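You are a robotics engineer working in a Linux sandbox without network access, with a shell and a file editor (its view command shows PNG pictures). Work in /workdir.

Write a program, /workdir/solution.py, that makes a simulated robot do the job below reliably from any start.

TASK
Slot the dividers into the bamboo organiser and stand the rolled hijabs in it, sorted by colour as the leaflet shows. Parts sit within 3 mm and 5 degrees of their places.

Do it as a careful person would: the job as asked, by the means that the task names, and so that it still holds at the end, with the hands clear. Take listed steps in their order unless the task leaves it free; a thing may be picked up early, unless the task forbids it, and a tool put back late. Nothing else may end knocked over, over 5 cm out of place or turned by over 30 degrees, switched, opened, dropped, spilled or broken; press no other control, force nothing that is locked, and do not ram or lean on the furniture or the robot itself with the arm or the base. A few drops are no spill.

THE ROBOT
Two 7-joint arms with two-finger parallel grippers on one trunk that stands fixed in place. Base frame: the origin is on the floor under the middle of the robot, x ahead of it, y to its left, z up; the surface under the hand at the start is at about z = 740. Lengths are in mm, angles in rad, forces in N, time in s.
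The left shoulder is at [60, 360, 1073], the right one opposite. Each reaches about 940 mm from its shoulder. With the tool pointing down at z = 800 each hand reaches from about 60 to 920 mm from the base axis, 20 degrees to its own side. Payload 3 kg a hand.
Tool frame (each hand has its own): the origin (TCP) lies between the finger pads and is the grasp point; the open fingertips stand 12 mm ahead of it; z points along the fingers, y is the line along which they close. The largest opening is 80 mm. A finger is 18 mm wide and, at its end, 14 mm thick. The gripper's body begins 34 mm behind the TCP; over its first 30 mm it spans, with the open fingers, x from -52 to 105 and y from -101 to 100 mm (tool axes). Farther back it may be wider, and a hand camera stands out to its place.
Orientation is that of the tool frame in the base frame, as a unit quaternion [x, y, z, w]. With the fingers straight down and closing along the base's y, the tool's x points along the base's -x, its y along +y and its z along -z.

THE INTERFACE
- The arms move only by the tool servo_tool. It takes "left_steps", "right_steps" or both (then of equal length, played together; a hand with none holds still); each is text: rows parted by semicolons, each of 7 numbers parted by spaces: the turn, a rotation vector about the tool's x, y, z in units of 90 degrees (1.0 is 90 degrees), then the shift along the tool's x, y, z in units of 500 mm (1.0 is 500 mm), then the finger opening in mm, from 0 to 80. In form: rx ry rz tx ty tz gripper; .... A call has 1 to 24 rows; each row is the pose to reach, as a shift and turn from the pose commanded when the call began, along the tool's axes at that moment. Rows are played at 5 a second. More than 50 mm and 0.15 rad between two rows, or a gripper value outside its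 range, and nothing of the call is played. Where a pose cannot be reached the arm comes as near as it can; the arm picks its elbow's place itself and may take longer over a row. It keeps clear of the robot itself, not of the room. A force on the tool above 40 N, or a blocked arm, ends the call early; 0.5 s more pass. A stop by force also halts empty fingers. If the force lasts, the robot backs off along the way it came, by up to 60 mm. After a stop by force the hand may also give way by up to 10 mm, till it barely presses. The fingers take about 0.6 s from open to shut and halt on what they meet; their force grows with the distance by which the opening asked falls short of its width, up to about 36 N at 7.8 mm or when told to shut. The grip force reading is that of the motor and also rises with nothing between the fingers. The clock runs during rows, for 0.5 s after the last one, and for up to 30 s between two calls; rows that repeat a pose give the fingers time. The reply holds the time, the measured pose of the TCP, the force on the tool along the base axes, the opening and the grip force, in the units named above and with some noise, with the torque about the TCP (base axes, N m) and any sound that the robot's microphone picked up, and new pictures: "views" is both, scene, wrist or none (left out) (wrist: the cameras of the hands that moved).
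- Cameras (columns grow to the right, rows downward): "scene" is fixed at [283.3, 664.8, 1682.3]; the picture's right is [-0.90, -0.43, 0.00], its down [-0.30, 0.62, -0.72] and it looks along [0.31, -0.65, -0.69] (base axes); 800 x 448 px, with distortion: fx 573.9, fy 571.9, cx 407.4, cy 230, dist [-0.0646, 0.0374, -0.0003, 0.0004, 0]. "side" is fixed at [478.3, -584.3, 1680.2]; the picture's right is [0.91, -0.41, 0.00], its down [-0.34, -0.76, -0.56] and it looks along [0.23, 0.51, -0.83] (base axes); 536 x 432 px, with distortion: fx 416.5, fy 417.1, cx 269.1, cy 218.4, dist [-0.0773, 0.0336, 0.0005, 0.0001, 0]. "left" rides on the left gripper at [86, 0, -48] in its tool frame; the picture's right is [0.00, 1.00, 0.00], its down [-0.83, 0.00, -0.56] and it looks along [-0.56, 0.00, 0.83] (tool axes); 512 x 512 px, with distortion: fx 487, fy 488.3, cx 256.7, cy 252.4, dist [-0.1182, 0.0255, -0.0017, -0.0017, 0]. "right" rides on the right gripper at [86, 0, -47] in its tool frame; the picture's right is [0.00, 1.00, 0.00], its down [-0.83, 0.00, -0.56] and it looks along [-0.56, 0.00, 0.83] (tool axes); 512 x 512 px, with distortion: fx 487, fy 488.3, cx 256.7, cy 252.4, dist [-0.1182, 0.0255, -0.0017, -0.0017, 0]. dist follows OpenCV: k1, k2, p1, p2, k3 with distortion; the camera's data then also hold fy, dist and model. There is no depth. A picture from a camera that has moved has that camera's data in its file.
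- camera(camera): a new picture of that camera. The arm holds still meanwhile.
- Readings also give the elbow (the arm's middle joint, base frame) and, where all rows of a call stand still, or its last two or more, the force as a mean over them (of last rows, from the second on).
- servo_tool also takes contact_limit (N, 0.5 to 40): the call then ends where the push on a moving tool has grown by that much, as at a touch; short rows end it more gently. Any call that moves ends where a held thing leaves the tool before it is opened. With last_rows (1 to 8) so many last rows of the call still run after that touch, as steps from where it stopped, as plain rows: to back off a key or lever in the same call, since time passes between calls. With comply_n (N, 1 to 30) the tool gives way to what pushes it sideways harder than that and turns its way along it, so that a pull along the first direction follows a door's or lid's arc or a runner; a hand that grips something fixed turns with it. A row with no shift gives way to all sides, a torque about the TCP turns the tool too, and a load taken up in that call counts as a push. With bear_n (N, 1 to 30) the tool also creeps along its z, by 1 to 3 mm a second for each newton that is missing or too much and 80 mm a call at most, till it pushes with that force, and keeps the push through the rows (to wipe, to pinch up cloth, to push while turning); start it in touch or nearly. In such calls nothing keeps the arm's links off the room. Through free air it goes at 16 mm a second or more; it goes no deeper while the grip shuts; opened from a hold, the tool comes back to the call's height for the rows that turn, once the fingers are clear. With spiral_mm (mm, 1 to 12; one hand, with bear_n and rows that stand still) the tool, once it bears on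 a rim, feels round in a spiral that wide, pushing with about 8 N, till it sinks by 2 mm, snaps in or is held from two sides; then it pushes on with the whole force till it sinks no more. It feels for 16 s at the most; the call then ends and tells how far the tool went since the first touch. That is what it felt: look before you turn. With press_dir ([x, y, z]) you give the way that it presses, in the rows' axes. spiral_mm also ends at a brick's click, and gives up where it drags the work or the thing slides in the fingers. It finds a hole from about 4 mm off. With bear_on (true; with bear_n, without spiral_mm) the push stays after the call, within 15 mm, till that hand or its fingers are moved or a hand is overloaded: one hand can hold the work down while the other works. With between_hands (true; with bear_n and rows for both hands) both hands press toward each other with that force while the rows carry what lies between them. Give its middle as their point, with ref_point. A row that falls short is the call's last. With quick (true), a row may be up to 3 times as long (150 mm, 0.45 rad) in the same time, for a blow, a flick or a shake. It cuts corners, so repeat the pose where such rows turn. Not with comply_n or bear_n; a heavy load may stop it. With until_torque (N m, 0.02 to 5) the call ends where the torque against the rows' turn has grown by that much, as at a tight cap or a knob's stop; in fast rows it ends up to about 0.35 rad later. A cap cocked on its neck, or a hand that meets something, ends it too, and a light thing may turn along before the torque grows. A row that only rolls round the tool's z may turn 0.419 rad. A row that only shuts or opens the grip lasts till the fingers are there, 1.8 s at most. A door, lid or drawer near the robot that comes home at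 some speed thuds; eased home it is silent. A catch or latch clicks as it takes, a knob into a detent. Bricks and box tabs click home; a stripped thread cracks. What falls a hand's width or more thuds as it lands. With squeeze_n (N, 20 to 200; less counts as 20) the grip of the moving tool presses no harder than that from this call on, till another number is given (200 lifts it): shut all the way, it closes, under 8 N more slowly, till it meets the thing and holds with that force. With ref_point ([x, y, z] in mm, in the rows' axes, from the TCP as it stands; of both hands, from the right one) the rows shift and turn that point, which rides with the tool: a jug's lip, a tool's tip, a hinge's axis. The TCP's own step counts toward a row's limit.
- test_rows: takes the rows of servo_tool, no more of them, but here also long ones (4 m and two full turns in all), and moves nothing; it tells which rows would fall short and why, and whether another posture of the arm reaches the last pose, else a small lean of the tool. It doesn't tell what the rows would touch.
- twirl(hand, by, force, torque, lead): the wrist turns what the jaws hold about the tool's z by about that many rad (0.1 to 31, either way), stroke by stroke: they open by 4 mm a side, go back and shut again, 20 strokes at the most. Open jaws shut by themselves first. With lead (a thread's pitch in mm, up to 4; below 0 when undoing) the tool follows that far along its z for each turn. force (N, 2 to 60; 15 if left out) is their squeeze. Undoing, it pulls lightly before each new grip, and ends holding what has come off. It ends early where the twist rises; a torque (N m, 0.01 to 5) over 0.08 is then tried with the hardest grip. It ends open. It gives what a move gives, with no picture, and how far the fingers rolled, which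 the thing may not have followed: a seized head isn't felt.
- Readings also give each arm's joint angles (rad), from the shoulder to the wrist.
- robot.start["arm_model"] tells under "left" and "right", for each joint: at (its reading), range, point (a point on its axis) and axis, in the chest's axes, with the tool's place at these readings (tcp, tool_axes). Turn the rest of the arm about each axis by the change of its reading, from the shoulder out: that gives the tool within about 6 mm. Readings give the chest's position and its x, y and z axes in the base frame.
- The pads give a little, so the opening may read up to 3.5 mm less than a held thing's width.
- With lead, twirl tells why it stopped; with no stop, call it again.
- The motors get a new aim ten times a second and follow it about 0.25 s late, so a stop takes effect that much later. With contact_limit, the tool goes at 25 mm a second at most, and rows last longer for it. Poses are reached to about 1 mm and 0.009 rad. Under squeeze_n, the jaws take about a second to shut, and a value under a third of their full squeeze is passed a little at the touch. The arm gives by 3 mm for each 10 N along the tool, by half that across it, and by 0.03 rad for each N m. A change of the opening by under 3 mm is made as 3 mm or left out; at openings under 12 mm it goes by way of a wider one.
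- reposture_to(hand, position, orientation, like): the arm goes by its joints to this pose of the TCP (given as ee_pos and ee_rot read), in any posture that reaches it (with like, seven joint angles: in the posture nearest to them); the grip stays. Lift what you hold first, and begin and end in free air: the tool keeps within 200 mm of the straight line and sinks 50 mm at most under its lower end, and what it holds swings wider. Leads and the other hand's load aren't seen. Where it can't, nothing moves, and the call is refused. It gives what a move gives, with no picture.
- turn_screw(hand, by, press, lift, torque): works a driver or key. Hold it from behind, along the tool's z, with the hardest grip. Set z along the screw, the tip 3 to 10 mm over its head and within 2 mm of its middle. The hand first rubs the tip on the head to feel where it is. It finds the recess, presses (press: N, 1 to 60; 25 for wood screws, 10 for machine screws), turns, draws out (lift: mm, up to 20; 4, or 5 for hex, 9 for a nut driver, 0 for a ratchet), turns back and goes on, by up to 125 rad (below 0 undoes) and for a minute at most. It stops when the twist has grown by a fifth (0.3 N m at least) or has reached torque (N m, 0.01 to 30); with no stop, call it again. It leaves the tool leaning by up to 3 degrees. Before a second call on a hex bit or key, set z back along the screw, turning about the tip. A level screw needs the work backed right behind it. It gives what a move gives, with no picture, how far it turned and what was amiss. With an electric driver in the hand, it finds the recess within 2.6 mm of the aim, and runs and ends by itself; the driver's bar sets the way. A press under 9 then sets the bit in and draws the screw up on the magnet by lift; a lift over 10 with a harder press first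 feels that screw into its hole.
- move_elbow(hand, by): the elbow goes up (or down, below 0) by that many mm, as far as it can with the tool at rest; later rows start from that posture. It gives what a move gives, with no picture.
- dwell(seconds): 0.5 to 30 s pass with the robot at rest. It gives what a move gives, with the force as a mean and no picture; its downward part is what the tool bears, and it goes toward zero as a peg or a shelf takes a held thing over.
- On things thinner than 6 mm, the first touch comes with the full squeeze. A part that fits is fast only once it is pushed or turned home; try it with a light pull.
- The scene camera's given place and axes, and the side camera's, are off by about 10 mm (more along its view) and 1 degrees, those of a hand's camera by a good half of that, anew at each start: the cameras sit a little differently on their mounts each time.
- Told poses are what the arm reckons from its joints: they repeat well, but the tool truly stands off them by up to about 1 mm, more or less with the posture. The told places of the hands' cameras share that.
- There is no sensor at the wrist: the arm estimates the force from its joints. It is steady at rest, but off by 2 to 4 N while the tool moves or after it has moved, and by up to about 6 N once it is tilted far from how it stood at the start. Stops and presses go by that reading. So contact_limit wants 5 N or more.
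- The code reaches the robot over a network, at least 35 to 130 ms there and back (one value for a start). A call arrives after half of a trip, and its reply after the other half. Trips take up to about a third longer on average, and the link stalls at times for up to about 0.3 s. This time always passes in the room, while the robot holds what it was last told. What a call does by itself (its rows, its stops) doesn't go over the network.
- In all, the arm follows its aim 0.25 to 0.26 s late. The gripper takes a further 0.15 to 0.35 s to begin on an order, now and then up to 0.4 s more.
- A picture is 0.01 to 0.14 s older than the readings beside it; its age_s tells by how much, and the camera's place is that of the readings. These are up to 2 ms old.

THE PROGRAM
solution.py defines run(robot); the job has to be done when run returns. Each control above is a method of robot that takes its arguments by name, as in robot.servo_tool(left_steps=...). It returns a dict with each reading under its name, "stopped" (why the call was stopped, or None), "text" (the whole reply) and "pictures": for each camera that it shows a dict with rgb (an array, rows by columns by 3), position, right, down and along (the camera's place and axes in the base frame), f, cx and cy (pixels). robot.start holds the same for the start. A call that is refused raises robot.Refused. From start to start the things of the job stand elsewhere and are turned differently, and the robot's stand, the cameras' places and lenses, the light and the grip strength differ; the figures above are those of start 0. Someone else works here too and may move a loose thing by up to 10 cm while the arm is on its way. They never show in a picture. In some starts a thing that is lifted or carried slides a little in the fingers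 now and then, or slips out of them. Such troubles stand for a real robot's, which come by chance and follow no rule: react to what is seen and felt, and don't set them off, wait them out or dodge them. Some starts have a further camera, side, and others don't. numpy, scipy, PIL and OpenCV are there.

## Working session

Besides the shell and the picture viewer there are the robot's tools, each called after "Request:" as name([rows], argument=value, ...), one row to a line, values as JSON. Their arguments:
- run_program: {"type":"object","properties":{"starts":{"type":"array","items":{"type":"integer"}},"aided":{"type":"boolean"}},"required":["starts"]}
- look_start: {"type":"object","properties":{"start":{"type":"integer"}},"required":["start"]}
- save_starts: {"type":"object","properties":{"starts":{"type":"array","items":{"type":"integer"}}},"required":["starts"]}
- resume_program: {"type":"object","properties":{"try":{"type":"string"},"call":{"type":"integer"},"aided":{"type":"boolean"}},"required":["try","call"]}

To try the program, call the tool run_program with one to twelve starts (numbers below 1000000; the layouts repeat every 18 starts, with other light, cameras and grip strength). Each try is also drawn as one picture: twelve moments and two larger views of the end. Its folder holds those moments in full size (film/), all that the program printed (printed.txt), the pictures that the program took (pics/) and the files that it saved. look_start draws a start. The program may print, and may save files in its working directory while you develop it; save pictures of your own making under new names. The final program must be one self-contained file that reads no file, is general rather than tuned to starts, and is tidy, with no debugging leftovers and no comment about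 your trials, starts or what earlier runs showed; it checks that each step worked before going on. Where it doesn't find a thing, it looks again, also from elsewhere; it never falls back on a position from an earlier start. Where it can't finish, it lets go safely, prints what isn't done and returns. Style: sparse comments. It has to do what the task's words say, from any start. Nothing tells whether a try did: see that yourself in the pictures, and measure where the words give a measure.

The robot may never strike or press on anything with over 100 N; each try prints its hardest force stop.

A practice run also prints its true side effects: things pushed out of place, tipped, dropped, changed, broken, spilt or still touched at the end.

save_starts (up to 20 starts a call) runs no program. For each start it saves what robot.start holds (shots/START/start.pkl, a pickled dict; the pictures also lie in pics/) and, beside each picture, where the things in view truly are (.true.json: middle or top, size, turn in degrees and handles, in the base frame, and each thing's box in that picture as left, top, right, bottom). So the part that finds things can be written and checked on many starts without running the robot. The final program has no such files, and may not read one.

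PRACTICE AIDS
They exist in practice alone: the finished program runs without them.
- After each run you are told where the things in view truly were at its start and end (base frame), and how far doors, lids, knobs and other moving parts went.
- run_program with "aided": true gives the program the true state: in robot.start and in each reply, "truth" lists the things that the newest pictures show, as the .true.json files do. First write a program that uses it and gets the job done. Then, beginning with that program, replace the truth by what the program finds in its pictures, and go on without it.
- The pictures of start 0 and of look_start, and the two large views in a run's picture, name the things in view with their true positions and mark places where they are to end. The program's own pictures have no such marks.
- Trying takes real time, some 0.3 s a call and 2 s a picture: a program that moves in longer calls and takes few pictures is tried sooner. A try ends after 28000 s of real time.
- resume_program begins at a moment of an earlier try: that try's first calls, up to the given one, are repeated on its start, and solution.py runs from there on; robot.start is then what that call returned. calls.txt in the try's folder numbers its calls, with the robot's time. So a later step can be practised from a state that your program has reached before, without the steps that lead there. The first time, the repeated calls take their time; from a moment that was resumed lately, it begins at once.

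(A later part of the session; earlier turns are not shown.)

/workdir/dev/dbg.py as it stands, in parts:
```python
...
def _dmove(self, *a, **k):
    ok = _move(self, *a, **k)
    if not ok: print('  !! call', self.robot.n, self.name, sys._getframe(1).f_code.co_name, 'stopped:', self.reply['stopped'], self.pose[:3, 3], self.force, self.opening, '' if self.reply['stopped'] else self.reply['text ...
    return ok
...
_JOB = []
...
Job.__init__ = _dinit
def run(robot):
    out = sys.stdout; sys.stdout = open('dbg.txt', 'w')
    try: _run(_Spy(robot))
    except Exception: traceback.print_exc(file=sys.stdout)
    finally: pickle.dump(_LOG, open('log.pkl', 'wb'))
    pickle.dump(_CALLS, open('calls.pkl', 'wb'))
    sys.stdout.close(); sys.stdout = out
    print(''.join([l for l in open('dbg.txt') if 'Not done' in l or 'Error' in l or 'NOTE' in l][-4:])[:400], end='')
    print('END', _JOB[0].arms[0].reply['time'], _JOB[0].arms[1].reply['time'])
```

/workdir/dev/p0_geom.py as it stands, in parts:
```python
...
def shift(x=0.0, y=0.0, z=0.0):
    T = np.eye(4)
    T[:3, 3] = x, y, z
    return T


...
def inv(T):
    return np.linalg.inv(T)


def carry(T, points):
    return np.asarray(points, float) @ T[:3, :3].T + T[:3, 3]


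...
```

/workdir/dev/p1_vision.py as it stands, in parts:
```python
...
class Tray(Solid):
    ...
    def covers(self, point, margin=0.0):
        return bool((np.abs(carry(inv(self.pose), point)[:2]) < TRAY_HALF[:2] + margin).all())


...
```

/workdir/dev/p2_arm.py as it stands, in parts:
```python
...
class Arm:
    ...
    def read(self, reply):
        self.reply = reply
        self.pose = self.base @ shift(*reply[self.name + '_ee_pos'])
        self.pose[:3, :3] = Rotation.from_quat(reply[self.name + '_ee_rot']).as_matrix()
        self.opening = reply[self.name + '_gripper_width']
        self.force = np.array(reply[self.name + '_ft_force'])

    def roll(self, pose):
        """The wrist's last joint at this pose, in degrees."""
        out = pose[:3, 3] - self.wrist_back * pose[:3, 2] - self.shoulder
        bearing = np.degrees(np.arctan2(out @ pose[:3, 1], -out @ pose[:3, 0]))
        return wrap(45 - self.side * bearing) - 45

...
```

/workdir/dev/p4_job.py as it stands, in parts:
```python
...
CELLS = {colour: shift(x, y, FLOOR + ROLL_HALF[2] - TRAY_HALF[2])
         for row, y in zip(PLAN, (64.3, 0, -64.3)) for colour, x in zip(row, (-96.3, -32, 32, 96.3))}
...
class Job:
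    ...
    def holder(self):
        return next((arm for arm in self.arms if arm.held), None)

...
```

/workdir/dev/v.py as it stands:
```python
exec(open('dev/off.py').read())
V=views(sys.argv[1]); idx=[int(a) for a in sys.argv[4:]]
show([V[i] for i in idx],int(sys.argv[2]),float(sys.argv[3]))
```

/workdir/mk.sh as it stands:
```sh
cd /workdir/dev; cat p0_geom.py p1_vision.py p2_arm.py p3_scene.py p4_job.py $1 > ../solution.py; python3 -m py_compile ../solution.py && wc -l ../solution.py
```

Request:
run_program(starts=[2], aided=true)

```text
start 2: the program ran to its end; ended at 590 s after 376 calls; force stops 0; side effects: none; picture: runs/010_start2/film.png
truly, at the start (base frame, mm): bamboo organiser middle [574.0, -75.0, 772.0], turned -88.0 degrees; long divider middle [783.0, 59.0, 775.0], turned -89.0 degrees; long divider middle [818.0, 60.0, 775.0], turned -89.0 degrees; short divider middle [742.0, -210.0, 775.0], turned -90.0 degrees; short divider middle [777.0, -210.0, 775.0], turned -90.0 degrees; short divider middle [812.0, -210.0, 775.0], turned -90.0 degrees; rolled hijab middle [575.0, -278.0, 786.0], turned -133.0 degrees; rolled hijab middle [410.0, 74.0, 786.0], turned -175.0 degrees; rolled hijab middle [574.0, -422.0, 786.0], turned 85.0 degrees; rolled hijab middle [610.0, 231.0, 786.0], turned -176.0 degrees; rolled hijab middle [705.0, 163.0, 786.0], turned 56.0 degrees; rolled hijab middle [497.0, -395.0, 786.0], turned -79.0 degrees; rolled hijab middle [750.0, 249.0, 786.0], turned -85.0 degrees; rolled hijab middle [733.0, -358.0, 786.0], turned 59.0 degrees; rolled hijab middle [494.0, -302.0, 786.0], turned -5.0 degrees; rolled hijab middle [492.0, 157.0, 786.0], turned 140.0 degrees
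truly, at the end (base frame, mm): bamboo organiser middle [574.0, -75.0, 772.0], turned -88.0 degrees; long divider middle [607.0, -73.0, 774.0], turned -88.0 degrees; long divider middle [543.0, -76.0, 774.0], turned -88.0 degrees; short divider middle [572.0, -10.0, 774.0], turned -178.0 degrees; short divider middle [575.0, -74.0, 774.0], turned -177.0 degrees; short divider middle [577.0, -138.0, 774.0], turned -178.0 degrees; rolled hijab middle [634.0, 25.0, 791.0], turned -131.0 degrees; rolled hijab middle [638.0, -40.0, 791.0], turned -143.0 degrees; rolled hijab middle [639.0, -104.0, 791.0], turned 121.0 degrees; rolled hijab middle [643.0, -168.0, 791.0], turned -158.0 degrees; rolled hijab middle [571.0, 22.0, 791.0], turned -2.0 degrees; rolled hijab middle [573.0, -43.0, 791.0], turned -76.0 degrees; rolled hijab middle [576.0, -105.0, 791.0], turned -98.0 degrees; rolled hijab middle [579.0, -169.0, 791.0], turned 122.0 degrees; rolled hijab middle [506.0, 21.0, 791.0], turned 13.0 degrees; rolled hijab middle [510.0, -46.0, 791.0], turned 142.0 degrees
  NOTE standing the blue hijab it doesn't stand in the middle of its cell
  NOTE standing the black hijab the left hand was held up
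END 589.6 567.5
```

```bash
cd /workdir; grep -v ' look ' runs/010_start2/dbg.txt | cut -c1-200; grep -n 'look' runs/010_start2/dbg.txt | sed -n 15,45p | awk '{printf "%s %s %s | ",$2,$4,$7}'
```

```text
   hover left 0.68 104 16.0 0
   hold 0.95 127
   off [ 0.3  0.2 -0.2  0.   0.3 -0.1]
   seated 1.0 [-0.   0.1  0.5 -0.   0.2 -0. ]
   hover left 0.83 145 16.0 -12
   hold 0.95 126
   off [ 1.3  0.8 -1.2 -0.3 -0.1  0.1]
   hold 0.96 126
   off [ 0.4 -0.7  0.  -0.3 -0.2  0.2]
   seated 0.9590163934426229 [ 0.  -0.4 -0.3  0.  -0.2 -0. ]
   hover right 1.0 66 0.0 0
   hold 0.95 106
   off [-2.8  0.8  0.1 -0.8  0.3  0.6]
   hold 0.98 110
   off [ 0.1 -0.4  0.1 -0.3 -0.1 -0.4]
   seated 1.0 [ 0.  0. -0. -0.  0. -0.]
   hover right 0.97 66 0.0 0
   hold 0.97 106
   off [-2.2  0.6  0.8 -0.8  0.5  0.2]
   hold 0.93 110
   off [-0.1  0.2 -0.3 -0.1 -0.1  0.1]
   seated 1.0 [ 0.   0.   0.1  0.   0.1 -0. ]
   hover right 1.0 66 0.0 -9
   hold 0.97 105
   off [-1.   1.8  0.2 -0.1 -0.   0.2]
   hold 0.98 106
   off [ 0.3 -0.6 -0.5 -0.  -0.3 -0. ]
   seated 1.0 [-0.   0.1  0.1 -0.  -0.  -0. ]
   held 0.57 [0.4 0.7 0.6] [ 0.8 -0.7]
   held 0.55 [-0.6  0.3  1.9] [ 1.6 -0.7]
   placed green 1.6488000617029634
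   held 0.53 [ 1.6  0.2 -1. ] [0.2 0.6]
   held 0.62 [ 3.7 -0.6 -3.8] [-1.2  0.6]
   placed teal 0.8692095741760314
   held 0.53 [ 0.   0.7 -0.2] [-0.6  0.1]
   held 0.49 [ 0.1  0.7 -0.3] [-0.9 -0.1]
   placed blue 2.1282208874976543
  NOTE standing the blue hijab it doesn't stand in the middle of its cell
   held 0.43 [0.1 0.3 0.9] [ 0.1 -0.3]
   held 0.66 [0.4 0.5 0.6] [-0.4 -0.3]
   placed blue 1.0377582281859787
   held 0.63 [0.5 0.3 0.4] [-0.5  0.1]
   held 0.63 [-0.2  0.1  0.8] [-0.2 -0.2]
   placed purple 0.7895318424998985
   held 0.61 [ 1.6  0.2 -0.6] [-1.5 -0.3]
   held 0.62 [1.2 0.3 0.1] [-1.   1.1]
   placed yellow 0.6588163119358077
   held 0.58 [ 0.2  1.1 -0.6] [-0.4  1.3]
   held 0.62 [ 0.4  1.3 -0.9] [-0.3  1.4]
   placed orange 0.29062283862822
   held 0.58 [ 2.7 -0.4 -2.5] [-1.1  0.8]
   held 0.6 [ 3.  -0.4 -2.8] [-0.4  0.6]
   placed red 1.6208569710603242
   held 0.54 [-0.4  0.8 -0.8] [-0.2  0.6]
   held 0.53 [-0.8  0.5 -0.1] [ 0.  -0.8]
   placed pink 1.9787957876188687
   held 0.59 [ 0.8  0.8 -2.1] [-0.7  0.6]
   held 0.6 [ 0.9  0.8 -2. ] [-0.7  0.5]
   placed white 1.3381825417029318
   held 0.71 [ 1.   0.5 -0.6] [-0.3  0.1]
   held 0.66 [ 1.2  0.5 -1.3] [-0.3  0.2]
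   placed tan 0.48048846771871867
   held 0.52 [-0.   0.6  2.4] [ 0.1 -1.6]
   held 0.51 [ 1.7  0.3 -0.2] [-0.8 -1.5]
   placed brown 0.8090306219884321
   held 0.62 [ 1.9 -0.2  0.1] [-1.8  1. ]
  !! call 362 left reach stopped: None [534.6 -85.5 933.2] [ 1.3 -0.7 -0.8] 46.6 836, -1.117, -0.831, 2.635, -0.731, 1.482, 0.471]
right_elbow: [-69.1, -593.0, 1262.0]
left joints allow a turn about the tool's z of: [4.189, -1.396]
chest position: [-0.1, 0.1, 1072.8]
chest axes: [[1.0, 0.0, 0.0], [0.0, 1.0, 0.0], [0.0, 0.0, 1.0]]
  NOTE standing the black hijab the left hand was held up
   held 0.64 [ 3.5 -0.7 -4.2] [0.2 0.3]
   placed black 0.8310044397441139
#14 right view | #15 right view | #16 right view | #17 right view | #18 left view | #19 left view | #20 left fetch_divider | #21 left spot | #22 right spot | #23 left spot | #24 right spot | #25 left view | #26 left view | #27 left fetch_divider | #28 left spot | #29 right spot | #30 left spot | #31 right spot | #32 left spot | #33 right spot | #34 right view | #35 right view | #36 right fetch_divider | #37 right spot | #38 left spot | #39 right spot | #40 left spot | #41 right spot | #42 left spot | #43 right view | #44 right view | 
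```

```bash
cd /workdir; grep -n -E '^ *(359|360|361|362|363|364)\b' runs/010_start2/calls.txt | cut -c1-700; python3 dev/v.py 010_start2 4 .75 22 24 29 38 40 42 -3 -2
```

```text
359:359 552.1 s servo_tool
360:360 553.7 s servo_tool
361:361 553.8 s camera
362:362 557.2 s servo_tool
363:363 561.5 s servo_tool
364:364 564.5 s servo_tool
```

View /workdir/pics/a.png

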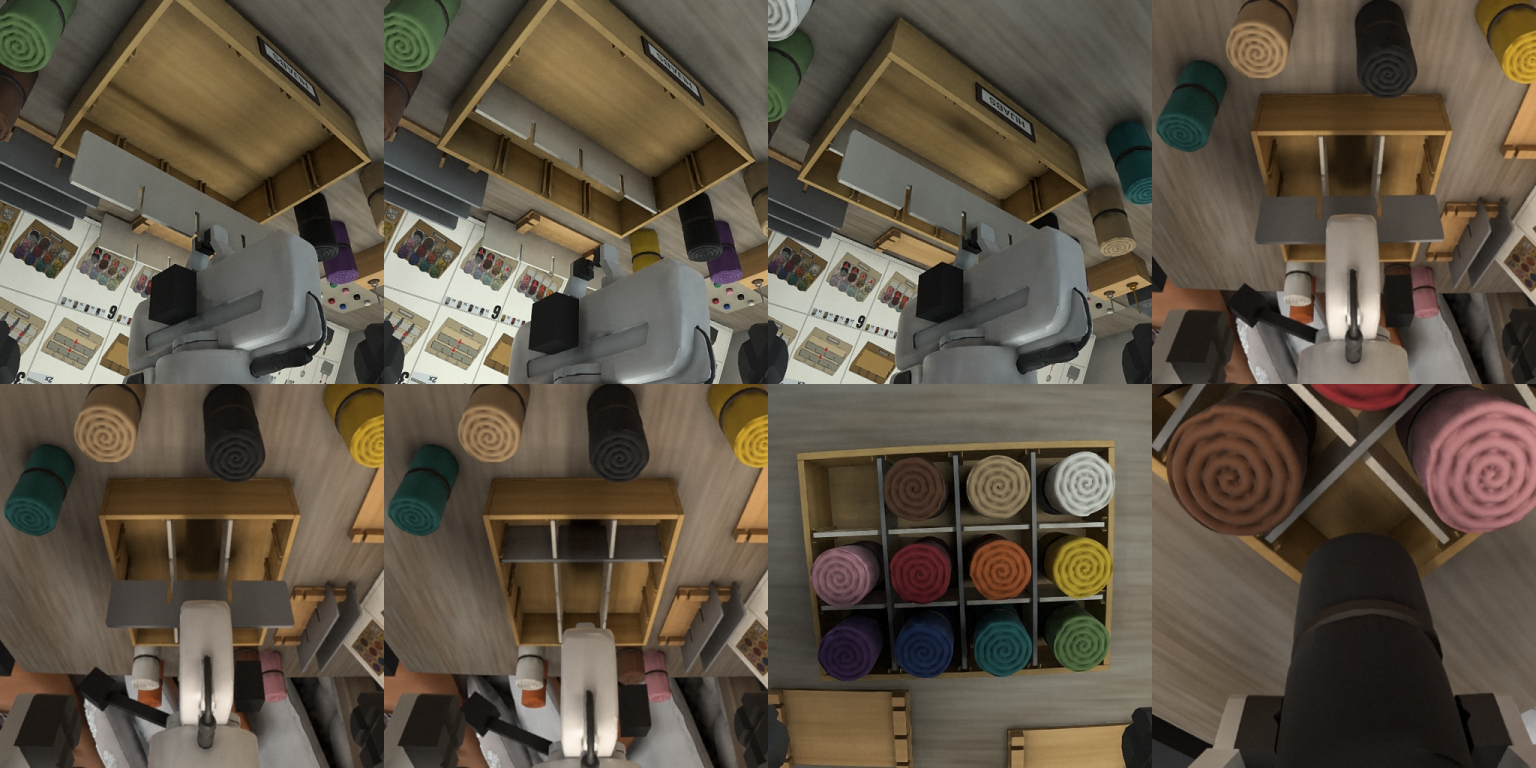

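```bash
cd /workdir/dev; python3 - <<'E'
s=open('dbg.py').read()
s=s.replace("self.reply['text'][-250:])","self.reply['text'][:420].replace('\\n',' '))")
s=s.replace("def run(robot):\n","""def _true_err(job, truth, colour):
    tt = [t for t in truth if 'organ' in t['name']]
    if not tt: return None
    T = job.scene.tray.pose.copy(); T[:3, 3] = tt[0]['centre']; T = T @ shift(0, 1, 0)
    c = CELLS[colour][:3, 3]; c = np.r_[np.round(c[:2] / 32) * 32, c[2]]
    e = [carry(inv(T), t['centre']) - c for t in truth if 'roll' in t['name']]
    e = min(e, key=np.linalg.norm)
    return e[:2] if np.linalg.norm(e) < 20 else None
_release = Arm.release
def _drelease(self, opening):
    job = _JOB[0]; self._pred = carry(inv(job.scene.tray.pose), (self.pose @ self.in_hand)[:3, 3]); self._rot = (inv(job.scene.tray.pose) @ self.pose)[:2, :2]
    job._last = self
    return _release(self, opening)
Arm.release = _drelease
_stand = Job.stand
def _dstand(self, colour):
    try: _stand(self, colour)
    finally:
        r = self.scene.roll(colour); truth = self.arms[0].robot.last.get('truth')
        if r is not None and self.scene.tray.covers(r.at) and not self.holder() and truth:
            c = np.round(CELLS[colour][:2, 3] / 32) * 32; a = self._last; t = _true_err(self, truth, colour)
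            print('   ERR', colour, a.name, *np.round(np.r_[a._pred[:2] - c, carry(inv(self.scene.tray.pose), r.at)[:2] - c, (np.nan, np.nan) if t is None else t, a._rot.ravel()], 2))
Job.stand = _dstand
def run(robot):
""")
open('dbg.py','w').write(s)
E
cd ..; sh mk.sh dbg.py
```

```text
1368 ../solution.py
```

Request:
run_program(starts=[0,1,4,6,7,10], aided=true)

```text
start 0: the program ran to its end; ended at 113 s after 74 calls; force stops 0; side effects: none; picture: runs/011_start0/film.png
truly, at the start (base frame, mm): bamboo organiser middle [634.0, -79.0, 772.0], turned -91.0 degrees; long divider middle [820.0, 53.0, 775.0], turned -92.0 degrees; long divider middle [855.0, 52.0, 775.0], turned -92.0 degrees; short divider middle [792.0, -210.0, 775.0], turned -90.0 degrees; short divider middle [827.0, -210.0, 775.0], turned -90.0 degrees; short divider middle [862.0, -210.0, 775.0], turned -90.0 degrees; rolled hijab middle [657.0, -260.0, 786.0], turned 19.0 degrees; rolled hijab middle [458.0, 57.0, 786.0], turned 10.0 degrees; rolled hijab middle [675.0, -368.0, 786.0], turned -126.0 degrees; rolled hijab middle [627.0, 207.0, 786.0], turned 104.0 degrees; rolled hijab middle [754.0, 117.0, 786.0], turned 41.0 degrees; rolled hijab middle [586.0, -396.0, 786.0], turned 102.0 degrees; rolled hijab middle [731.0, 254.0, 786.0], turned -111.0 degrees; rolled hijab middle [863.0, -383.0, 786.0], turned -164.0 degrees; rolled hijab middle [434.0, -269.0, 786.0], turned -30.0 degrees; rolled hijab middle [730.0, -256.0, 786.0], turned 89.0 degrees
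truly, at the end (base frame, mm): bamboo organiser middle [634.0, -79.0, 772.0], turned -91.0 degrees; long divider middle [820.0, 53.0, 775.0], turned -92.0 degrees; long divider middle [855.0, 52.0, 775.0], turned -92.0 degrees; short divider middle [792.0, -210.0, 775.0], turned -90.0 degrees; short divider middle [827.0, -210.0, 775.0], turned -90.0 degrees; short divider middle [862.0, -210.0, 775.0], turned -90.0 degrees; rolled hijab middle [657.0, -260.0, 786.0], turned 19.0 degrees; rolled hijab middle [458.0, 57.0, 786.0], turned 10.0 degrees; rolled hijab middle [675.0, -368.0, 786.0], turned -126.0 degrees; rolled hijab middle [627.0, 207.0, 786.0], turned 104.0 degrees; rolled hijab middle [754.0, 117.0, 786.0], turned 41.0 degrees; rolled hijab middle [586.0, -396.0, 786.0], turned 102.0 degrees; rolled hijab middle [731.0, 254.0, 786.0], turned -111.0 degrees; rolled hijab middle [863.0, -383.0, 786.0], turned -164.0 degrees; rolled hijab middle [434.0, -269.0, 786.0], turned -30.0 degrees; rolled hijab middle [469.0, 227.0, 786.0], turned 32.0 degrees
  NOTE slotting a long divider the left hand was held up
  NOTE slotting a long divider the left hand was held up
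  NOTE slotting a long divider the left hand was held up
Not done: slotting a long divider (the left hand was held up)
END 113.1 62.6

start 1: the program ran to its end; ended at 794 s after 515 calls; force stops 0; side effects: none; picture: runs/011_start1/film.png
truly, at the start (base frame, mm): bamboo organiser middle [595.0, -25.0, 772.0], turned -92.0 degrees; long divider middle [773.0, 88.0, 775.0], turned -92.0 degrees; long divider middle [808.0, 87.0, 775.0], turned -92.0 degrees; short divider middle [742.0, -160.0, 775.0], turned -90.0 degrees; short divider middle [777.0, -160.0, 775.0], turned -90.0 degrees; short divider middle [812.0, -160.0, 775.0], turned -90.0 degrees; rolled hijab middle [592.0, -209.0, 786.0], turned 0.0 degrees; rolled hijab middle [432.0, 81.0, 786.0], turned 95.0 degrees; rolled hijab middle [604.0, -285.0, 786.0], turned -144.0 degrees; rolled hijab middle [571.0, 267.0, 786.0], turned 145.0 degrees; rolled hijab middle [699.0, 242.0, 786.0], turned 113.0 degrees; rolled hijab middle [487.0, -327.0, 786.0], turned 57.0 degrees; rolled hijab middle [724.0, 326.0, 786.0], turned 170.0 degrees; rolled hijab middle [695.0, -306.0, 786.0], turned 103.0 degrees; rolled hijab middle [416.0, -181.0, 786.0], turned -144.0 degrees; rolled hijab middle [432.0, 201.0, 786.0], turned 157.0 degrees
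truly, at the end (base frame, mm): bamboo organiser middle [595.0, -25.0, 772.0], turned -92.0 degrees; long divider middle [627.0, -25.0, 774.0], turned -91.0 degrees; long divider middle [563.0, -24.0, 774.0], turned -92.0 degrees; short divider middle [597.0, 40.0, 774.0], turned 178.0 degrees; short divider middle [595.0, -24.0, 774.0], turned 178.0 degrees; short divider middle [594.0, -88.0, 774.0], turned 178.0 degrees; rolled hijab middle [661.0, 70.0, 791.0], turned -62.0 degrees; rolled hijab middle [659.0, 5.0, 791.0], turned 94.0 degrees; rolled hijab middle [658.0, -58.0, 791.0], turned -132.0 degrees; rolled hijab middle [655.0, -122.0, 791.0], turned 129.0 degrees; rolled hijab middle [598.0, 71.0, 791.0], turned 37.0 degrees; rolled hijab middle [596.0, 8.0, 791.0], turned 80.0 degrees; rolled hijab middle [594.0, -56.0, 791.0], turned 154.0 degrees; rolled hijab middle [592.0, -121.0, 791.0], turned 78.0 degrees; rolled hijab middle [533.0, 73.0, 791.0], turned -150.0 degrees; rolled hijab middle [531.0, 10.0, 791.0], turned 155.0 degrees
  NOTE standing the white hijab it doesn't stand in the middle of its cell
  NOTE standing the white hijab it doesn't stand in the middle of its cell
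  NOTE standing the brown hijab it doesn't stand in the middle of its cell
  NOTE standing the black hijab it doesn't stand in the middle of its cell
END 770.4 794.0

start 4: the program ran to its end; ended at 850 s after 531 calls; force stops 0; side effects: none; picture: runs/011_start4/film.png
truly, at the start (base frame, mm): bamboo organiser middle [580.0, 33.0, 772.0], turned -90.0 degrees; long divider middle [768.0, 140.0, 775.0], turned -96.0 degrees; long divider middle [803.0, 136.0, 775.0], turned -96.0 degrees; short divider middle [745.0, -128.0, 775.0], turned -92.0 degrees; short divider middle [780.0, -130.0, 775.0], turned -92.0 degrees; short divider middle [815.0, -131.0, 775.0], turned -92.0 degrees; rolled hijab middle [588.0, -156.0, 786.0], turned 18.0 degrees; rolled hijab middle [510.0, 227.0, 786.0], turned -94.0 degrees; rolled hijab middle [548.0, -240.0, 786.0], turned -169.0 degrees; rolled hijab middle [601.0, 338.0, 786.0], turned 171.0 degrees; rolled hijab middle [687.0, 220.0, 786.0], turned 44.0 degrees; rolled hijab middle [627.0, -252.0, 786.0], turned 11.0 degrees; rolled hijab middle [690.0, 310.0, 786.0], turned -125.0 degrees; rolled hijab middle [697.0, -356.0, 786.0], turned -140.0 degrees; rolled hijab middle [392.0, -121.0, 786.0], turned 93.0 degrees; rolled hijab middle [435.0, 249.0, 786.0], turned 147.0 degrees
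truly, at the end (base frame, mm): bamboo organiser middle [581.0, 33.0, 772.0], turned -90.0 degrees; long divider middle [615.0, 33.0, 774.0], turned -90.0 degrees; long divider middle [551.0, 33.0, 774.0], turned -90.0 degrees; short divider middle [583.0, 97.0, 774.0], turned 180.0 degrees; short divider middle [583.0, 33.0, 774.0], turned 180.0 degrees; short divider middle [582.0, -31.0, 774.0], turned 180.0 degrees; rolled hijab middle [646.0, 129.0, 791.0], turned 17.0 degrees; rolled hijab middle [646.0, 65.0, 791.0], turned -94.0 degrees; rolled hijab middle [647.0, 0.0, 791.0], turned -154.0 degrees; rolled hijab middle [646.0, -63.0, 791.0], turned 155.0 degrees; rolled hijab middle [583.0, 128.0, 791.0], turned -47.0 degrees; rolled hijab middle [582.0, 65.0, 791.0], turned -19.0 degrees; rolled hijab middle [583.0, 1.0, 791.0], turned -170.0 degrees; rolled hijab middle [582.0, -64.0, 791.0], turned -110.0 degrees; rolled hijab middle [519.0, 129.0, 791.0], turned 78.0 degrees; rolled hijab middle [517.0, 65.0, 791.0], turned 131.0 degrees
  NOTE standing the black hijab the right hand was held up
  NOTE standing the black hijab the right hand was held up
  NOTE standing the black hijab the right hand was held up
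Not done: standing the black hijab (the right hand was held up)
END 726.7 849.8

start 6: the program ran to its end; ended at 757 s after 485 calls; force stops 0; side effects: none; picture: runs/011_start6/film.png
truly, at the start (base frame, mm): bamboo organiser middle [586.0, -20.0, 772.0], turned -90.0 degrees; long divider middle [780.0, 81.0, 775.0], turned -89.0 degrees; long divider middle [815.0, 82.0, 775.0], turned -89.0 degrees; short divider middle [748.0, -163.0, 775.0], turned -90.0 degrees; short divider middle [783.0, -163.0, 775.0], turned -90.0 degrees; short divider middle [818.0, -163.0, 775.0], turned -90.0 degrees; rolled hijab middle [579.0, -205.0, 786.0], turned -122.0 degrees; rolled hijab middle [405.0, 95.0, 786.0], turned -63.0 degrees; rolled hijab middle [612.0, -337.0, 786.0], turned -132.0 degrees; rolled hijab middle [503.0, 191.0, 786.0], turned -7.0 degrees; rolled hijab middle [701.0, 189.0, 786.0], turned 38.0 degrees; rolled hijab middle [484.0, -262.0, 786.0], turned -5.0 degrees; rolled hijab middle [651.0, 289.0, 786.0], turned -122.0 degrees; rolled hijab middle [719.0, -319.0, 786.0], turned -134.0 degrees; rolled hijab middle [387.0, -200.0, 786.0], turned -117.0 degrees; rolled hijab middle [393.0, 215.0, 786.0], turned 80.0 degrees
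truly, at the end (base frame, mm): bamboo organiser middle [586.0, -20.0, 772.0], turned -90.0 degrees; long divider middle [620.0, -20.0, 774.0], turned -90.0 degrees; long divider middle [555.0, -20.0, 774.0], turned -90.0 degrees; short divider middle [588.0, 44.0, 774.0], turned -180.0 degrees; short divider middle [587.0, -20.0, 774.0], turned -180.0 degrees; short divider middle [588.0, -85.0, 774.0], turned 180.0 degrees; rolled hijab middle [653.0, 76.0, 791.0], turned -137.0 degrees; rolled hijab middle [651.0, 11.0, 791.0], turned -48.0 degrees; rolled hijab middle [654.0, -52.0, 791.0], turned -101.0 degrees; rolled hijab middle [652.0, -116.0, 791.0], turned -7.0 degrees; rolled hijab middle [587.0, 76.0, 791.0], turned 38.0 degrees; rolled hijab middle [588.0, 12.0, 791.0], turned 27.0 degrees; rolled hijab middle [588.0, -53.0, 791.0], turned -92.0 degrees; rolled hijab middle [589.0, -116.0, 791.0], turned -144.0 degrees; rolled hijab middle [525.0, 76.0, 791.0], turned -116.0 degrees; rolled hijab middle [523.0, 12.0, 791.0], turned 81.0 degrees
  NOTE standing the pink hijab it doesn't stand in the middle of its cell
  NOTE standing the pink hijab it doesn't stand in the middle of its cell
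  NOTE standing the pink hijab it doesn't stand in the middle of its cell
  NOTE standing the brown hijab it doesn't stand in the middle of its cell
END 757.1 730.0

start 7: the program ran to its end; ended at 516 s after 331 calls; force stops 0; side effects: roll red is still touched; picture: runs/011_start7/film.png
truly, at the start (base frame, mm): bamboo organiser middle [553.0, -100.0, 772.0], turned 6.0 degrees; long divider middle [762.0, 73.0, 775.0], turned -87.0 degrees; long divider middle [797.0, 75.0, 775.0], turned -87.0 degrees; short divider middle [737.0, -262.0, 775.0], turned -86.0 degrees; short divider middle [772.0, -259.0, 775.0], turned -86.0 degrees; short divider middle [807.0, -256.0, 775.0], turned -86.0 degrees; rolled hijab middle [530.0, -325.0, 786.0], turned -56.0 degrees; rolled hijab middle [395.0, 77.0, 786.0], turned -85.0 degrees; rolled hijab middle [579.0, -446.0, 786.0], turned -34.0 degrees; rolled hijab middle [613.0, 163.0, 786.0], turned -179.0 degrees; rolled hijab middle [687.0, 70.0, 786.0], turned 44.0 degrees; rolled hijab middle [478.0, -450.0, 786.0], turned -70.0 degrees; rolled hijab middle [699.0, 177.0, 786.0], turned -93.0 degrees; rolled hijab middle [740.0, -450.0, 786.0], turned -42.0 degrees; rolled hijab middle [378.0, -325.0, 786.0], turned -106.0 degrees; rolled hijab middle [522.0, 169.0, 786.0], turned 123.0 degrees
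truly, at the end (base frame, mm): bamboo organiser middle [556.0, -101.0, 772.0], turned 6.0 degrees; long divider middle [553.0, -68.0, 774.0], turned 6.0 degrees; long divider middle [560.0, -132.0, 774.0], turned 6.0 degrees; short divider middle [492.0, -107.0, 774.0], turned -84.0 degrees; short divider middle [556.0, -100.0, 774.0], turned -84.0 degrees; short divider middle [619.0, -92.0, 774.0], turned -84.0 degrees; rolled hijab middle [453.0, -46.0, 791.0], turned -31.0 degrees; rolled hijab middle [516.0, -41.0, 791.0], turned -162.0 degrees; rolled hijab middle [580.0, -33.0, 791.0], turned -27.0 degrees; rolled hijab middle [645.0, -27.0, 791.0], turned 179.0 degrees; rolled hijab middle [459.0, -111.0, 791.0], turned 66.0 degrees; rolled hijab middle [525.0, -103.0, 791.0], turned -18.0 degrees; rolled hijab middle [417.0, 335.0, 1027.0], turned -63.0 degrees; rolled hijab middle [740.0, -450.0, 786.0], turned -42.0 degrees; rolled hijab middle [378.0, -325.0, 786.0], turned -106.0 degrees; rolled hijab middle [522.0, 169.0, 786.0], turned 123.0 degrees
  NOTE standing the red hijab the left hand was held up
  NOTE standing the red hijab the left hand was held up
  NOTE standing the red hijab the left hand was held up
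Not done: standing the red hijab (the left hand was held up)
END 516.1 487.5

start 10: the program ran to its end; ended at 272 s after 145 calls; force stops 0; side effects: none; picture: runs/011_start10/film.png
truly, at the start (base frame, mm): bamboo organiser middle [656.0, 36.0, 772.0], turned -89.0 degrees; long divider middle [817.0, 142.0, 775.0], turned -93.0 degrees; long divider middle [852.0, 140.0, 775.0], turned -93.0 degrees; short divider middle [798.0, -95.0, 775.0], turned -93.0 degrees; short divider middle [833.0, -97.0, 775.0], turned -93.0 degrees; short divider middle [868.0, -99.0, 775.0], turned -93.0 degrees; rolled hijab middle [659.0, -149.0, 786.0], turned -2.0 degrees; rolled hijab middle [518.0, 257.0, 786.0], turned -121.0 degrees; rolled hijab middle [621.0, -294.0, 786.0], turned -58.0 degrees; rolled hijab middle [620.0, 393.0, 786.0], turned -115.0 degrees; rolled hijab middle [745.0, 247.0, 786.0], turned -125.0 degrees; rolled hijab middle [436.0, -264.0, 786.0], turned -129.0 degrees; rolled hijab middle [784.0, 386.0, 786.0], turned -81.0 degrees; rolled hijab middle [708.0, -233.0, 786.0], turned 5.0 degrees; rolled hijab middle [566.0, -209.0, 786.0], turned -54.0 degrees; rolled hijab middle [522.0, 346.0, 786.0], turned -26.0 degrees
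truly, at the end (base frame, mm): bamboo organiser middle [658.0, 38.0, 772.0], turned -89.0 degrees; long divider middle [692.0, 39.0, 774.0], turned -89.0 degrees; long divider middle [626.0, 38.0, 774.0], turned -89.0 degrees; short divider middle [798.0, -95.0, 775.0], turned -93.0 degrees; short divider middle [833.0, -97.0, 775.0], turned -93.0 degrees; short divider middle [868.0, -99.0, 775.0], turned -93.0 degrees; rolled hijab middle [659.0, -149.0, 786.0], turned -2.0 degrees; rolled hijab middle [518.0, 257.0, 786.0], turned -121.0 degrees; rolled hijab middle [621.0, -294.0, 786.0], turned -58.0 degrees; rolled hijab middle [620.0, 393.0, 786.0], turned -115.0 degrees; rolled hijab middle [745.0, 247.0, 786.0], turned -125.0 degrees; rolled hijab middle [436.0, -264.0, 786.0], turned -129.0 degrees; rolled hijab middle [784.0, 386.0, 786.0], turned -81.0 degrees; rolled hijab middle [708.0, -233.0, 786.0], turned 5.0 degrees; rolled hijab middle [566.0, -209.0, 786.0], turned -54.0 degrees; rolled hijab middle [522.0, 346.0, 786.0], turned -26.0 degrees
  NOTE slotting a long divider it wasn't found
  NOTE slotting a long divider it wasn't found
  NOTE slotting a long divider it wasn't found
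Not done: slotting a long divider (it wasn't found)
END 264.6 271.8
```

```bash
cd /workdir; for k in 0 4 7; do echo == $k; grep -E '!!' runs/011_start$k/dbg.txt | cut -c1-420 | head -4; done; echo; grep -v ' look ' runs/011_start10/dbg.txt | cut -c1-250 | head -30
```

```text
== 0
  !! call 44 left reach stopped: None [ 654.4  -64.3 1040.6] [ 0.4  0.3 -1.3] 80.1 time: 70.8 left_ee_pos: [654.4, -64.3, 1040.6] left_ee_rot: [-0.16, 0.968, -0.024, -0.193] left_ft_force: [0.4, 0.3, -1.3] left_moment: [-0.02, -0.02, -0.08] left_gripper_width: 80.1 left_grip_force: 0.1 left_joint angles: [0.379, 1.1, 0.56, 0.468, -0.175, 1.868, 1.009] left_elbow: [334.9, 203.0, 1154.0] left hand out of reach, approac
  !! call 49 left reach stopped: None [ 656.   -63.5 1040.5] [ 2.1 -0.8  0.6] 80.1 time: 78.1 left_ee_pos: [656.0, -63.5, 1040.5] left_ee_rot: [-0.155, 0.97, -0.022, -0.186] left_ft_force: [2.1, -0.8, 0.6] left_moment: [0.15, 0.21, -0.06] left_gripper_width: 80.1 left_grip_force: 0.0 left_joint angles: [0.422, 1.115, 0.454, 0.41, -0.105, 1.887, 0.976] left_elbow: [334.1, 197.1, 1145.1] left hand out of reach, approac
  !! call 54 left reach stopped: None [ 652.8  -66.5 1041.6] [ 0.3 -1.  -0.4] 80.1 time: 85.1 left_ee_pos: [652.8, -66.5, 1041.6] left_ee_rot: [-0.169, 0.966, -0.023, -0.195] left_ft_force: [0.3, -1.0, -0.4] left_moment: [0.1, 0.16, -0.02] left_gripper_width: 80.1 left_grip_force: 0.1 left_joint angles: [0.421, 1.084, 0.412, 0.463, -0.044, 1.869, 1.004] left_elbow: [334.1, 201.1, 1153.9] left hand out of reach, appro
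  !! call 59 left reach stopped: None [ 656.5  -64.7 1042.6] [1.6 0.8 0.8] 80.1 time: 92.0 left_ee_pos: [656.5, -64.7, 1042.6] left_ee_rot: [-0.16, 0.969, -0.027, -0.188] left_ft_force: [1.6, 0.8, 0.8] left_moment: [-0.03, 0.13, 0.06] left_gripper_width: 80.1 left_grip_force: 0.1 left_joint angles: [0.433, 1.089, 0.37, 0.442, -0.019, 1.869, 0.972] left_elbow: [334.0, 200.1, 1151.0] left hand out of reach, approached 
== 4
  !! call 415 right reach stopped: None [ 565.9   19.8 1016.5] [-0.6 -2.4  1.3] 79.9 time: 674.6 left_ee_pos: [378.7, 429.8, 1080.8] left_ee_rot: [-0.002, 1.0, 0.001, 0.0] left_ft_force: [1.2, 0.1, -0.5] left_moment: [-0.02, 0.24, 0.12] left_gripper_width: 79.9 left_grip_force: 0.1 left_joint angles: [-0.087, -0.728, -0.115, 2.7, -0.086, 1.166, -0.136] left_elbow: [-88.9, 356.9, 1362.9] right_ee_pos: [564.9, 21.1, 10
  !! call 461 right reach stopped: None [ 573.7    9.6 1027.4] [-0.4 -3.6 -0.1] 79.5 time: 747.8 left_ee_pos: [379.1, 429.6, 1080.7] left_ee_rot: [0.0, 1.0, -0.001, -0.003] left_ft_force: [0.6, -0.8, -0.5] left_moment: [0.03, -0.02, 0.05] left_gripper_width: 79.9 left_grip_force: 0.0 left_joint angles: [-0.024, -0.728, -0.171, 2.697, -0.122, 1.173, -0.105] left_elbow: [-90.0, 371.0, 1363.0] right_ee_pos: [572.7, 10.9
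  !! call 475 right reach stopped: None [ 572.5    9.7 1027.2] [-0.6 -2.   0.7] 79.5 time: 768.3 left_ee_pos: [379.1, 429.7, 1080.7] left_ee_rot: [0.0, 1.0, -0.001, -0.003] left_ft_force: [0.2, -1.0, 0.1] left_moment: [0.06, 0.05, -0.04] left_gripper_width: 79.9 left_grip_force: 0.0 left_joint angles: [-0.024, -0.728, -0.171, 2.697, -0.122, 1.173, -0.105] left_elbow: [-90.0, 371.0, 1363.0] right_ee_pos: [571.5, 11.0,
  !! call 489 right reach stopped: None [ 572.     9.8 1026.8] [ 0.5 -3.5  0.9] 79.9 time: 789.0 left_ee_pos: [379.1, 429.5, 1080.7] left_ee_rot: [0.0, 1.0, -0.001, -0.003] left_ft_force: [0.2, -0.5, -0.8] left_moment: [-0.05, -0.03, 0.06] left_gripper_width: 79.9 left_grip_force: 0.2 left_joint angles: [-0.024, -0.728, -0.171, 2.695, -0.122, 1.173, -0.105] left_elbow: [-90.0, 371.0, 1363.0] right_ee_pos: [571.0, 11.
== 7
  !! call 112 right slot stopped: stopped in row 7 (right hand): the force on the tool changed by as much as was asked; the commanded pose now lies on the row's line, as far along as the tool got [ 491.1 -107.6  856. ] [-0.7  1.4 -0.2] 3.5 
  !! call 123 right slot stopped: stopped in row 12 (right hand): the force on the tool changed by as much as was asked; the commanded pose now lies on the row's line, as far along as the tool got [ 489.6 -109.   802.2] [-2.7 -1.9  1.3] 3.5 
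  !! call 149 right slot stopped: stopped in row 12 (right hand): the force on the tool changed by as much as was asked; the commanded pose now lies on the row's line, as far along as the tool got [ 556.  -101.   801.8] [-1.2 -2.1  1.6] 3.5 
  !! call 326 left reach stopped: None [599.7 -59.  931.5] [-0.7  2.2 -3.7] 46.9 time: 509.8 left_ee_pos: [599.7, -59.0, 931.5] left_ee_rot: [0.32, 0.947, 0.0, 0.001] left_ft_force: [-0.7, 2.2, -3.7] left_moment: [-0.18, -0.24, -0.24] left_gripper_width: 46.9 left_grip_force: 20.2 left_joint angles: [2.859, -1.375, -1.599, 1.557, -1.377, 1.545, 0.618] left_elbow: [381.0, 367.9, 1132.0] left hand out of reach, approac

   hover left 0.82 98 16.0 0
   hold 0.95 125
   off [-0.5  0.9  0.5  0.2 -0.1 -0.3]
   seated 0.972027972027972 [-0.   0.6  1.6  0.  -0.2  0. ]
   hover left 0.59 98 16.0 -9
  NOTE slotting a long divider the organiser has been moved
  NOTE slotting a long divider the organiser has been moved
  NOTE slotting a long divider the organiser has been moved
   hold 0.94 125
   off [-2.2  1.2  4.  -1.2 -0.  -0.1]
   hold 0.92 125
   off [ 0.2  0.2  0.3 -0.1  0.1 -0. ]
  !! call 104 left slot stopped: stopped in row 12 (left hand): the force on the tool changed by as much as was asked; the commanded pose now lies on the row's line, as far along as the tool got [628.3  53.4 800.6] [-1.4 -0.3  2. ] 3.4 
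  NOTE slotting a long divider the organiser has been moved
  NOTE slotting a long divider it wasn't found
  NOTE slotting a long divider it wasn't found
  NOTE slotting a long divider it wasn't found
Not done: slotting a long divider (it wasn't found)
```

```bash
cd /workdir; cat dev/kin.py | head -70; grep -h ERR runs/011_*/dbg.txt | cut -c8- | head -60
```

```text
import numpy as np, pickle
from scipy.spatial.transform import Rotation as Rot
def down(yaw=0.0, pitch=0.0):
    return (Rot.from_euler('z',yaw,degrees=True)*Rot.from_euler('y',-pitch,degrees=True)).as_matrix()@np.diag([-1.,1,-1])
class Kin:
    def __init__(s,m,chest=(0,0,1073)):
        s.at=np.array(m['at']); s.rng=np.array(m['range']); s.pt=np.array(m['point'])+chest; s.ax=np.array(m['axis']); s.ax/=np.linalg.norm(s.ax,axis=1)[:,None]
        s.tcp=np.array(m['tcp'])+chest; s.R=np.array(m['tool_axes']).T
    def fk(s,q):
        R=np.eye(3); t=np.zeros(3); P=[];A=[]
        for i in range(7):
            P.append(R@s.pt[i]+t); A.append(R@s.ax[i])
            r=Rot.from_rotvec(s.ax[i]*(q[i]-s.at[i])).as_matrix()
            t=t+R@(s.pt[i]-r@s.pt[i]); R=R@r
        return R@s.tcp+t,R@s.R,np.array(P),np.array(A)
    def ik(s,p,R,q=None,it=80):
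        q=s.at.copy() if q is None else q.copy()
        for _ in range(it):
            a,b,P,A=s.fk(q)
            e=np.r_[(p-a)/300,Rot.from_matrix(R@b.T).as_rotvec()]
            if np.abs(e).max()<1e-4: break
            J=np.vstack([np.cross(A,a-P).T/300,A.T])
            dq=J.T@np.linalg.solve(J@J.T+1e-3*np.eye(6),e); dq*=min(1,0.3/np.abs(dq).max())
            q=np.clip(q+dq,s.rng[:,0],s.rng[:,1])
        return q,np.linalg.norm(e[:3])*300,np.linalg.norm(e[3:])
if __name__=='__main__':
    d=pickle.load(open('shots/0/start.pkl','rb'))
    K=Kin(d['arm_model']['right'])
    for p in [(862,-110,795),(868,-99,880),(868,-99,900),(862,-260,880),(855,52,880),(700,150,880),(750,160,880),(750,160,900),(650,160,900),(400,100,900),(337,-143,820),(337,-143,950)]:
      for yaw in (-90,0,90):
        q,a,b=K.ik(np.array(p,float),down(yaw)); print(p,yaw,np.round(q,2),round(a,1),round(b,3))
    K=Kin(d['arm_model']['left'])
    for p in [(852,3,880),(856,43,880),(857,210,880),(750,-200,880),(650,-260,900)]:
      for yaw in (-90,0,90):
        q,a,b=K.ik(np.array(p,float),down(yaw)); print('L',p,yaw,np.round(q,2),round(a,1),round(b,3))
green right -0.59 0.07 -2.07 -1.38 -2.11 -2.19 0.7 -0.71 -0.71 -0.7
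green left -0.23 0.21 -0.68 -1.06 -0.69 -1.5 -0.71 -0.7 -0.7 0.71
teal left -1.38 -0.98 -0.01 -1.46 0.33 -1.81 -0.71 -0.7 -0.7 0.71
blue right -0.17 -0.02 -1.94 -0.97 -2.1 -0.98 0.71 -0.71 -0.71 -0.71
blue right -0.04 -0.52 -1.03 -0.53 -1.11 -0.94 0.71 -0.7 -0.7 -0.71
purple left -0.97 -0.64 -0.13 -1.05 -0.57 -2.53 -0.71 -0.71 -0.71 0.71
yellow left -0.97 0.05 0.34 -0.21 -0.05 -0.46 -0.71 -0.71 -0.71 0.71
orange right -0.27 -0.59 -1.98 -0.94 -2.01 -1.13 0.71 -0.71 -0.71 -0.71
orange right -0.27 -0.59 -1.03 -0.85 4.15 -5.93 0.71 -0.71 -0.71 -0.71
orange left -1.28 -0.75 -1.13 -1.94 -0.96 -2.84 -0.71 -0.7 -0.7 0.71
orange left -1.21 -0.63 -1.02 -2.33 -0.96 -2.85 -0.71 -0.7 -0.7 0.71
orange left -0.8 0.25 -0.88 -0.46 -1.01 -0.84 -0.71 -0.71 -0.71 0.71
red left -1.02 -0.26 -1.08 -0.79 -0.98 -1.21 -0.71 -0.71 -0.71 0.71
pink right 0.79 0.2 -0.08 -1.12 0.05 -0.8 0.7 -0.71 -0.71 -0.7
white right -0.94 -1.07 -2.69 -1.54 -1.93 -2.22 0.7 -0.71 -0.71 -0.7
white left -0.83 -1.49 -0.03 -2.54 -0.39 -2.43 -0.71 -0.7 -0.7 0.71
white left -0.27 -0.89 -0.7 -1.53 -0.4 -1.45 -0.71 -0.71 -0.71 0.71
tan left -1.39 -0.64 -1.38 -1.54 -1.35 -1.88 -0.71 -0.7 -0.7 0.71
brown right -0.05 -1.5 -0.95 -3.05 nan nan 0.71 -0.71 -0.71 -0.71
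brown right -0.45 -1.16 -0.92 -1.22 nan nan 0.71 -0.71 -0.71 -0.71
black left -0.18 -1.03 -0.16 -2.92 nan nan -0.71 -0.71 -0.71 0.71
black right 0.63 -0.95 2.05 -1.2 nan nan 0.71 -0.7 -0.7 -0.71
green right 0.29 0.06 -0.09 -1.2 -0.44 -0.65 0.71 -0.71 -0.71 -0.71
teal left -0.38 0.28 -1.14 -0.53 -0.6 -0.3 -0.7 -0.71 -0.71 0.7
blue right 0.69 0.61 0.06 0.24 0.57 1.21 0.71 -0.7 -0.7 -0.71
purple left -0.76 -0.47 -0.82 -0.71 -0.62 0.9 -0.7 -0.71 -0.71 0.7
yellow left -0.06 -0.85 0.66 0.39 0.99 0.18 -0.71 -0.71 -0.71 0.71
orange right 0.62 0.48 -0.31 -1.21 -0.01 -0.2 0.71 -0.7 -0.7 -0.71
red left -0.66 0.21 -0.89 0.2 -0.02 1.28 -0.71 -0.71 -0.71 0.71
pink right 1.36 0.05 0.15 -0.23 0.99 0.79 0.71 -0.71 -0.71 -0.71
white right -0.09 0.53 -0.38 -0.04 0.4 0.38 0.7 -0.71 -0.71 -0.7
tan left -0.56 -1.26 -0.84 -1.92 0.58 -1.29 -0.71 -0.71 -0.71 0.71
brown right -0.04 -0.02 -1.22 -2.25 nan nan 0.71 -0.7 -0.7 -0.71
brown left -0.67 0.59 -1.97 5.62 nan nan -0.7 -0.71 -0.71 0.7
brown left -0.67 -0.6 -1.85 -1.25 nan nan -0.71 -0.71 -0.71 0.71
brown left -0.67 -0.6 -0.26 -0.86 nan nan -0.71 -0.71 -0.71 0.71
brown right 1.1 -0.11 0.0 -0.3 nan nan 0.71 -0.71 -0.71 -0.71
brown left 0.16 -0.67 -0.63 -1.79 nan nan -0.7 -0.71 -0.71 0.7
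black left 0.45 -0.33 -0.29 3.86 nan nan -0.71 -0.71 -0.71 0.71
black right 1.6 0.15 0.3 -0.3 nan nan 0.71 -0.71 -0.71 -0.71
black right 1.15 -0.56 0.3 -0.3 nan nan 0.7 -0.71 -0.71 -0.7
black right 1.62 -0.17 0.3 -0.3 nan nan 0.71 -0.71 -0.71 -0.71
black right 0.44 0.32 0.3 -0.3 nan nan 0.71 -0.71 -0.71 -0.71
black right 1.04 -0.13 0.3 -0.3 nan nan 0.71 -0.71 -0.71 -0.71
black right 1.28 0.33 0.3 -0.3 nan nan 0.7 -0.71 -0.71 -0.7
green right -0.71 1.52 -0.95 1.76 0.41 2.58 0.71 -0.71 -0.71 -0.71
teal left 1.12 -0.24 0.53 0.38 1.15 0.07 -0.71 -0.71 -0.71 0.71
blue right -0.31 1.44 -0.46 1.97 0.48 2.77 0.7 -0.71 -0.71 -0.7
purple left 1.0 0.45 0.4 0.7 0.14 0.8 -0.71 -0.71 -0.71 0.71
yellow left 0.57 0.14 -0.05 0.46 0.0 0.27 -0.71 -0.71 -0.71 0.71
orange right -0.3 0.9 -1.14 2.13 -0.97 3.24 0.71 -0.71 -0.71 -0.71
orange left 0.66 -0.23 -0.56 1.17 0.01 1.1 -0.7 -0.71 -0.71 0.7
red left 1.27 0.84 0.45 1.37 1.01 0.9 -0.7 -0.71 -0.71 0.7
pink right 0.44 1.56 0.39 2.93 1.03 3.33 0.71 -0.71 -0.71 -0.71
pink right -0.41 1.43 -0.33 2.73 1.03 2.33 0.71 -0.71 -0.71 -0.71
pink right 0.4 2.37 -0.31 2.47 1.03 2.33 0.71 -0.71 -0.71 -0.71
pink right 0.15 1.34 -1.39 1.37 -0.98 1.36 0.71 -0.71 -0.71 -0.71
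pink right -0.07 1.34 -0.89 2.39 0.03 2.32 0.7 -0.71 -0.71 -0.7
pink right 0.97 1.68 -0.17 1.96 1.03 2.31 0.71 -0.71 -0.71 -0.71
pink right 0.76 1.15 -0.47 1.32 0.02 1.31 0.71 -0.71 -0.71 -0.71
```

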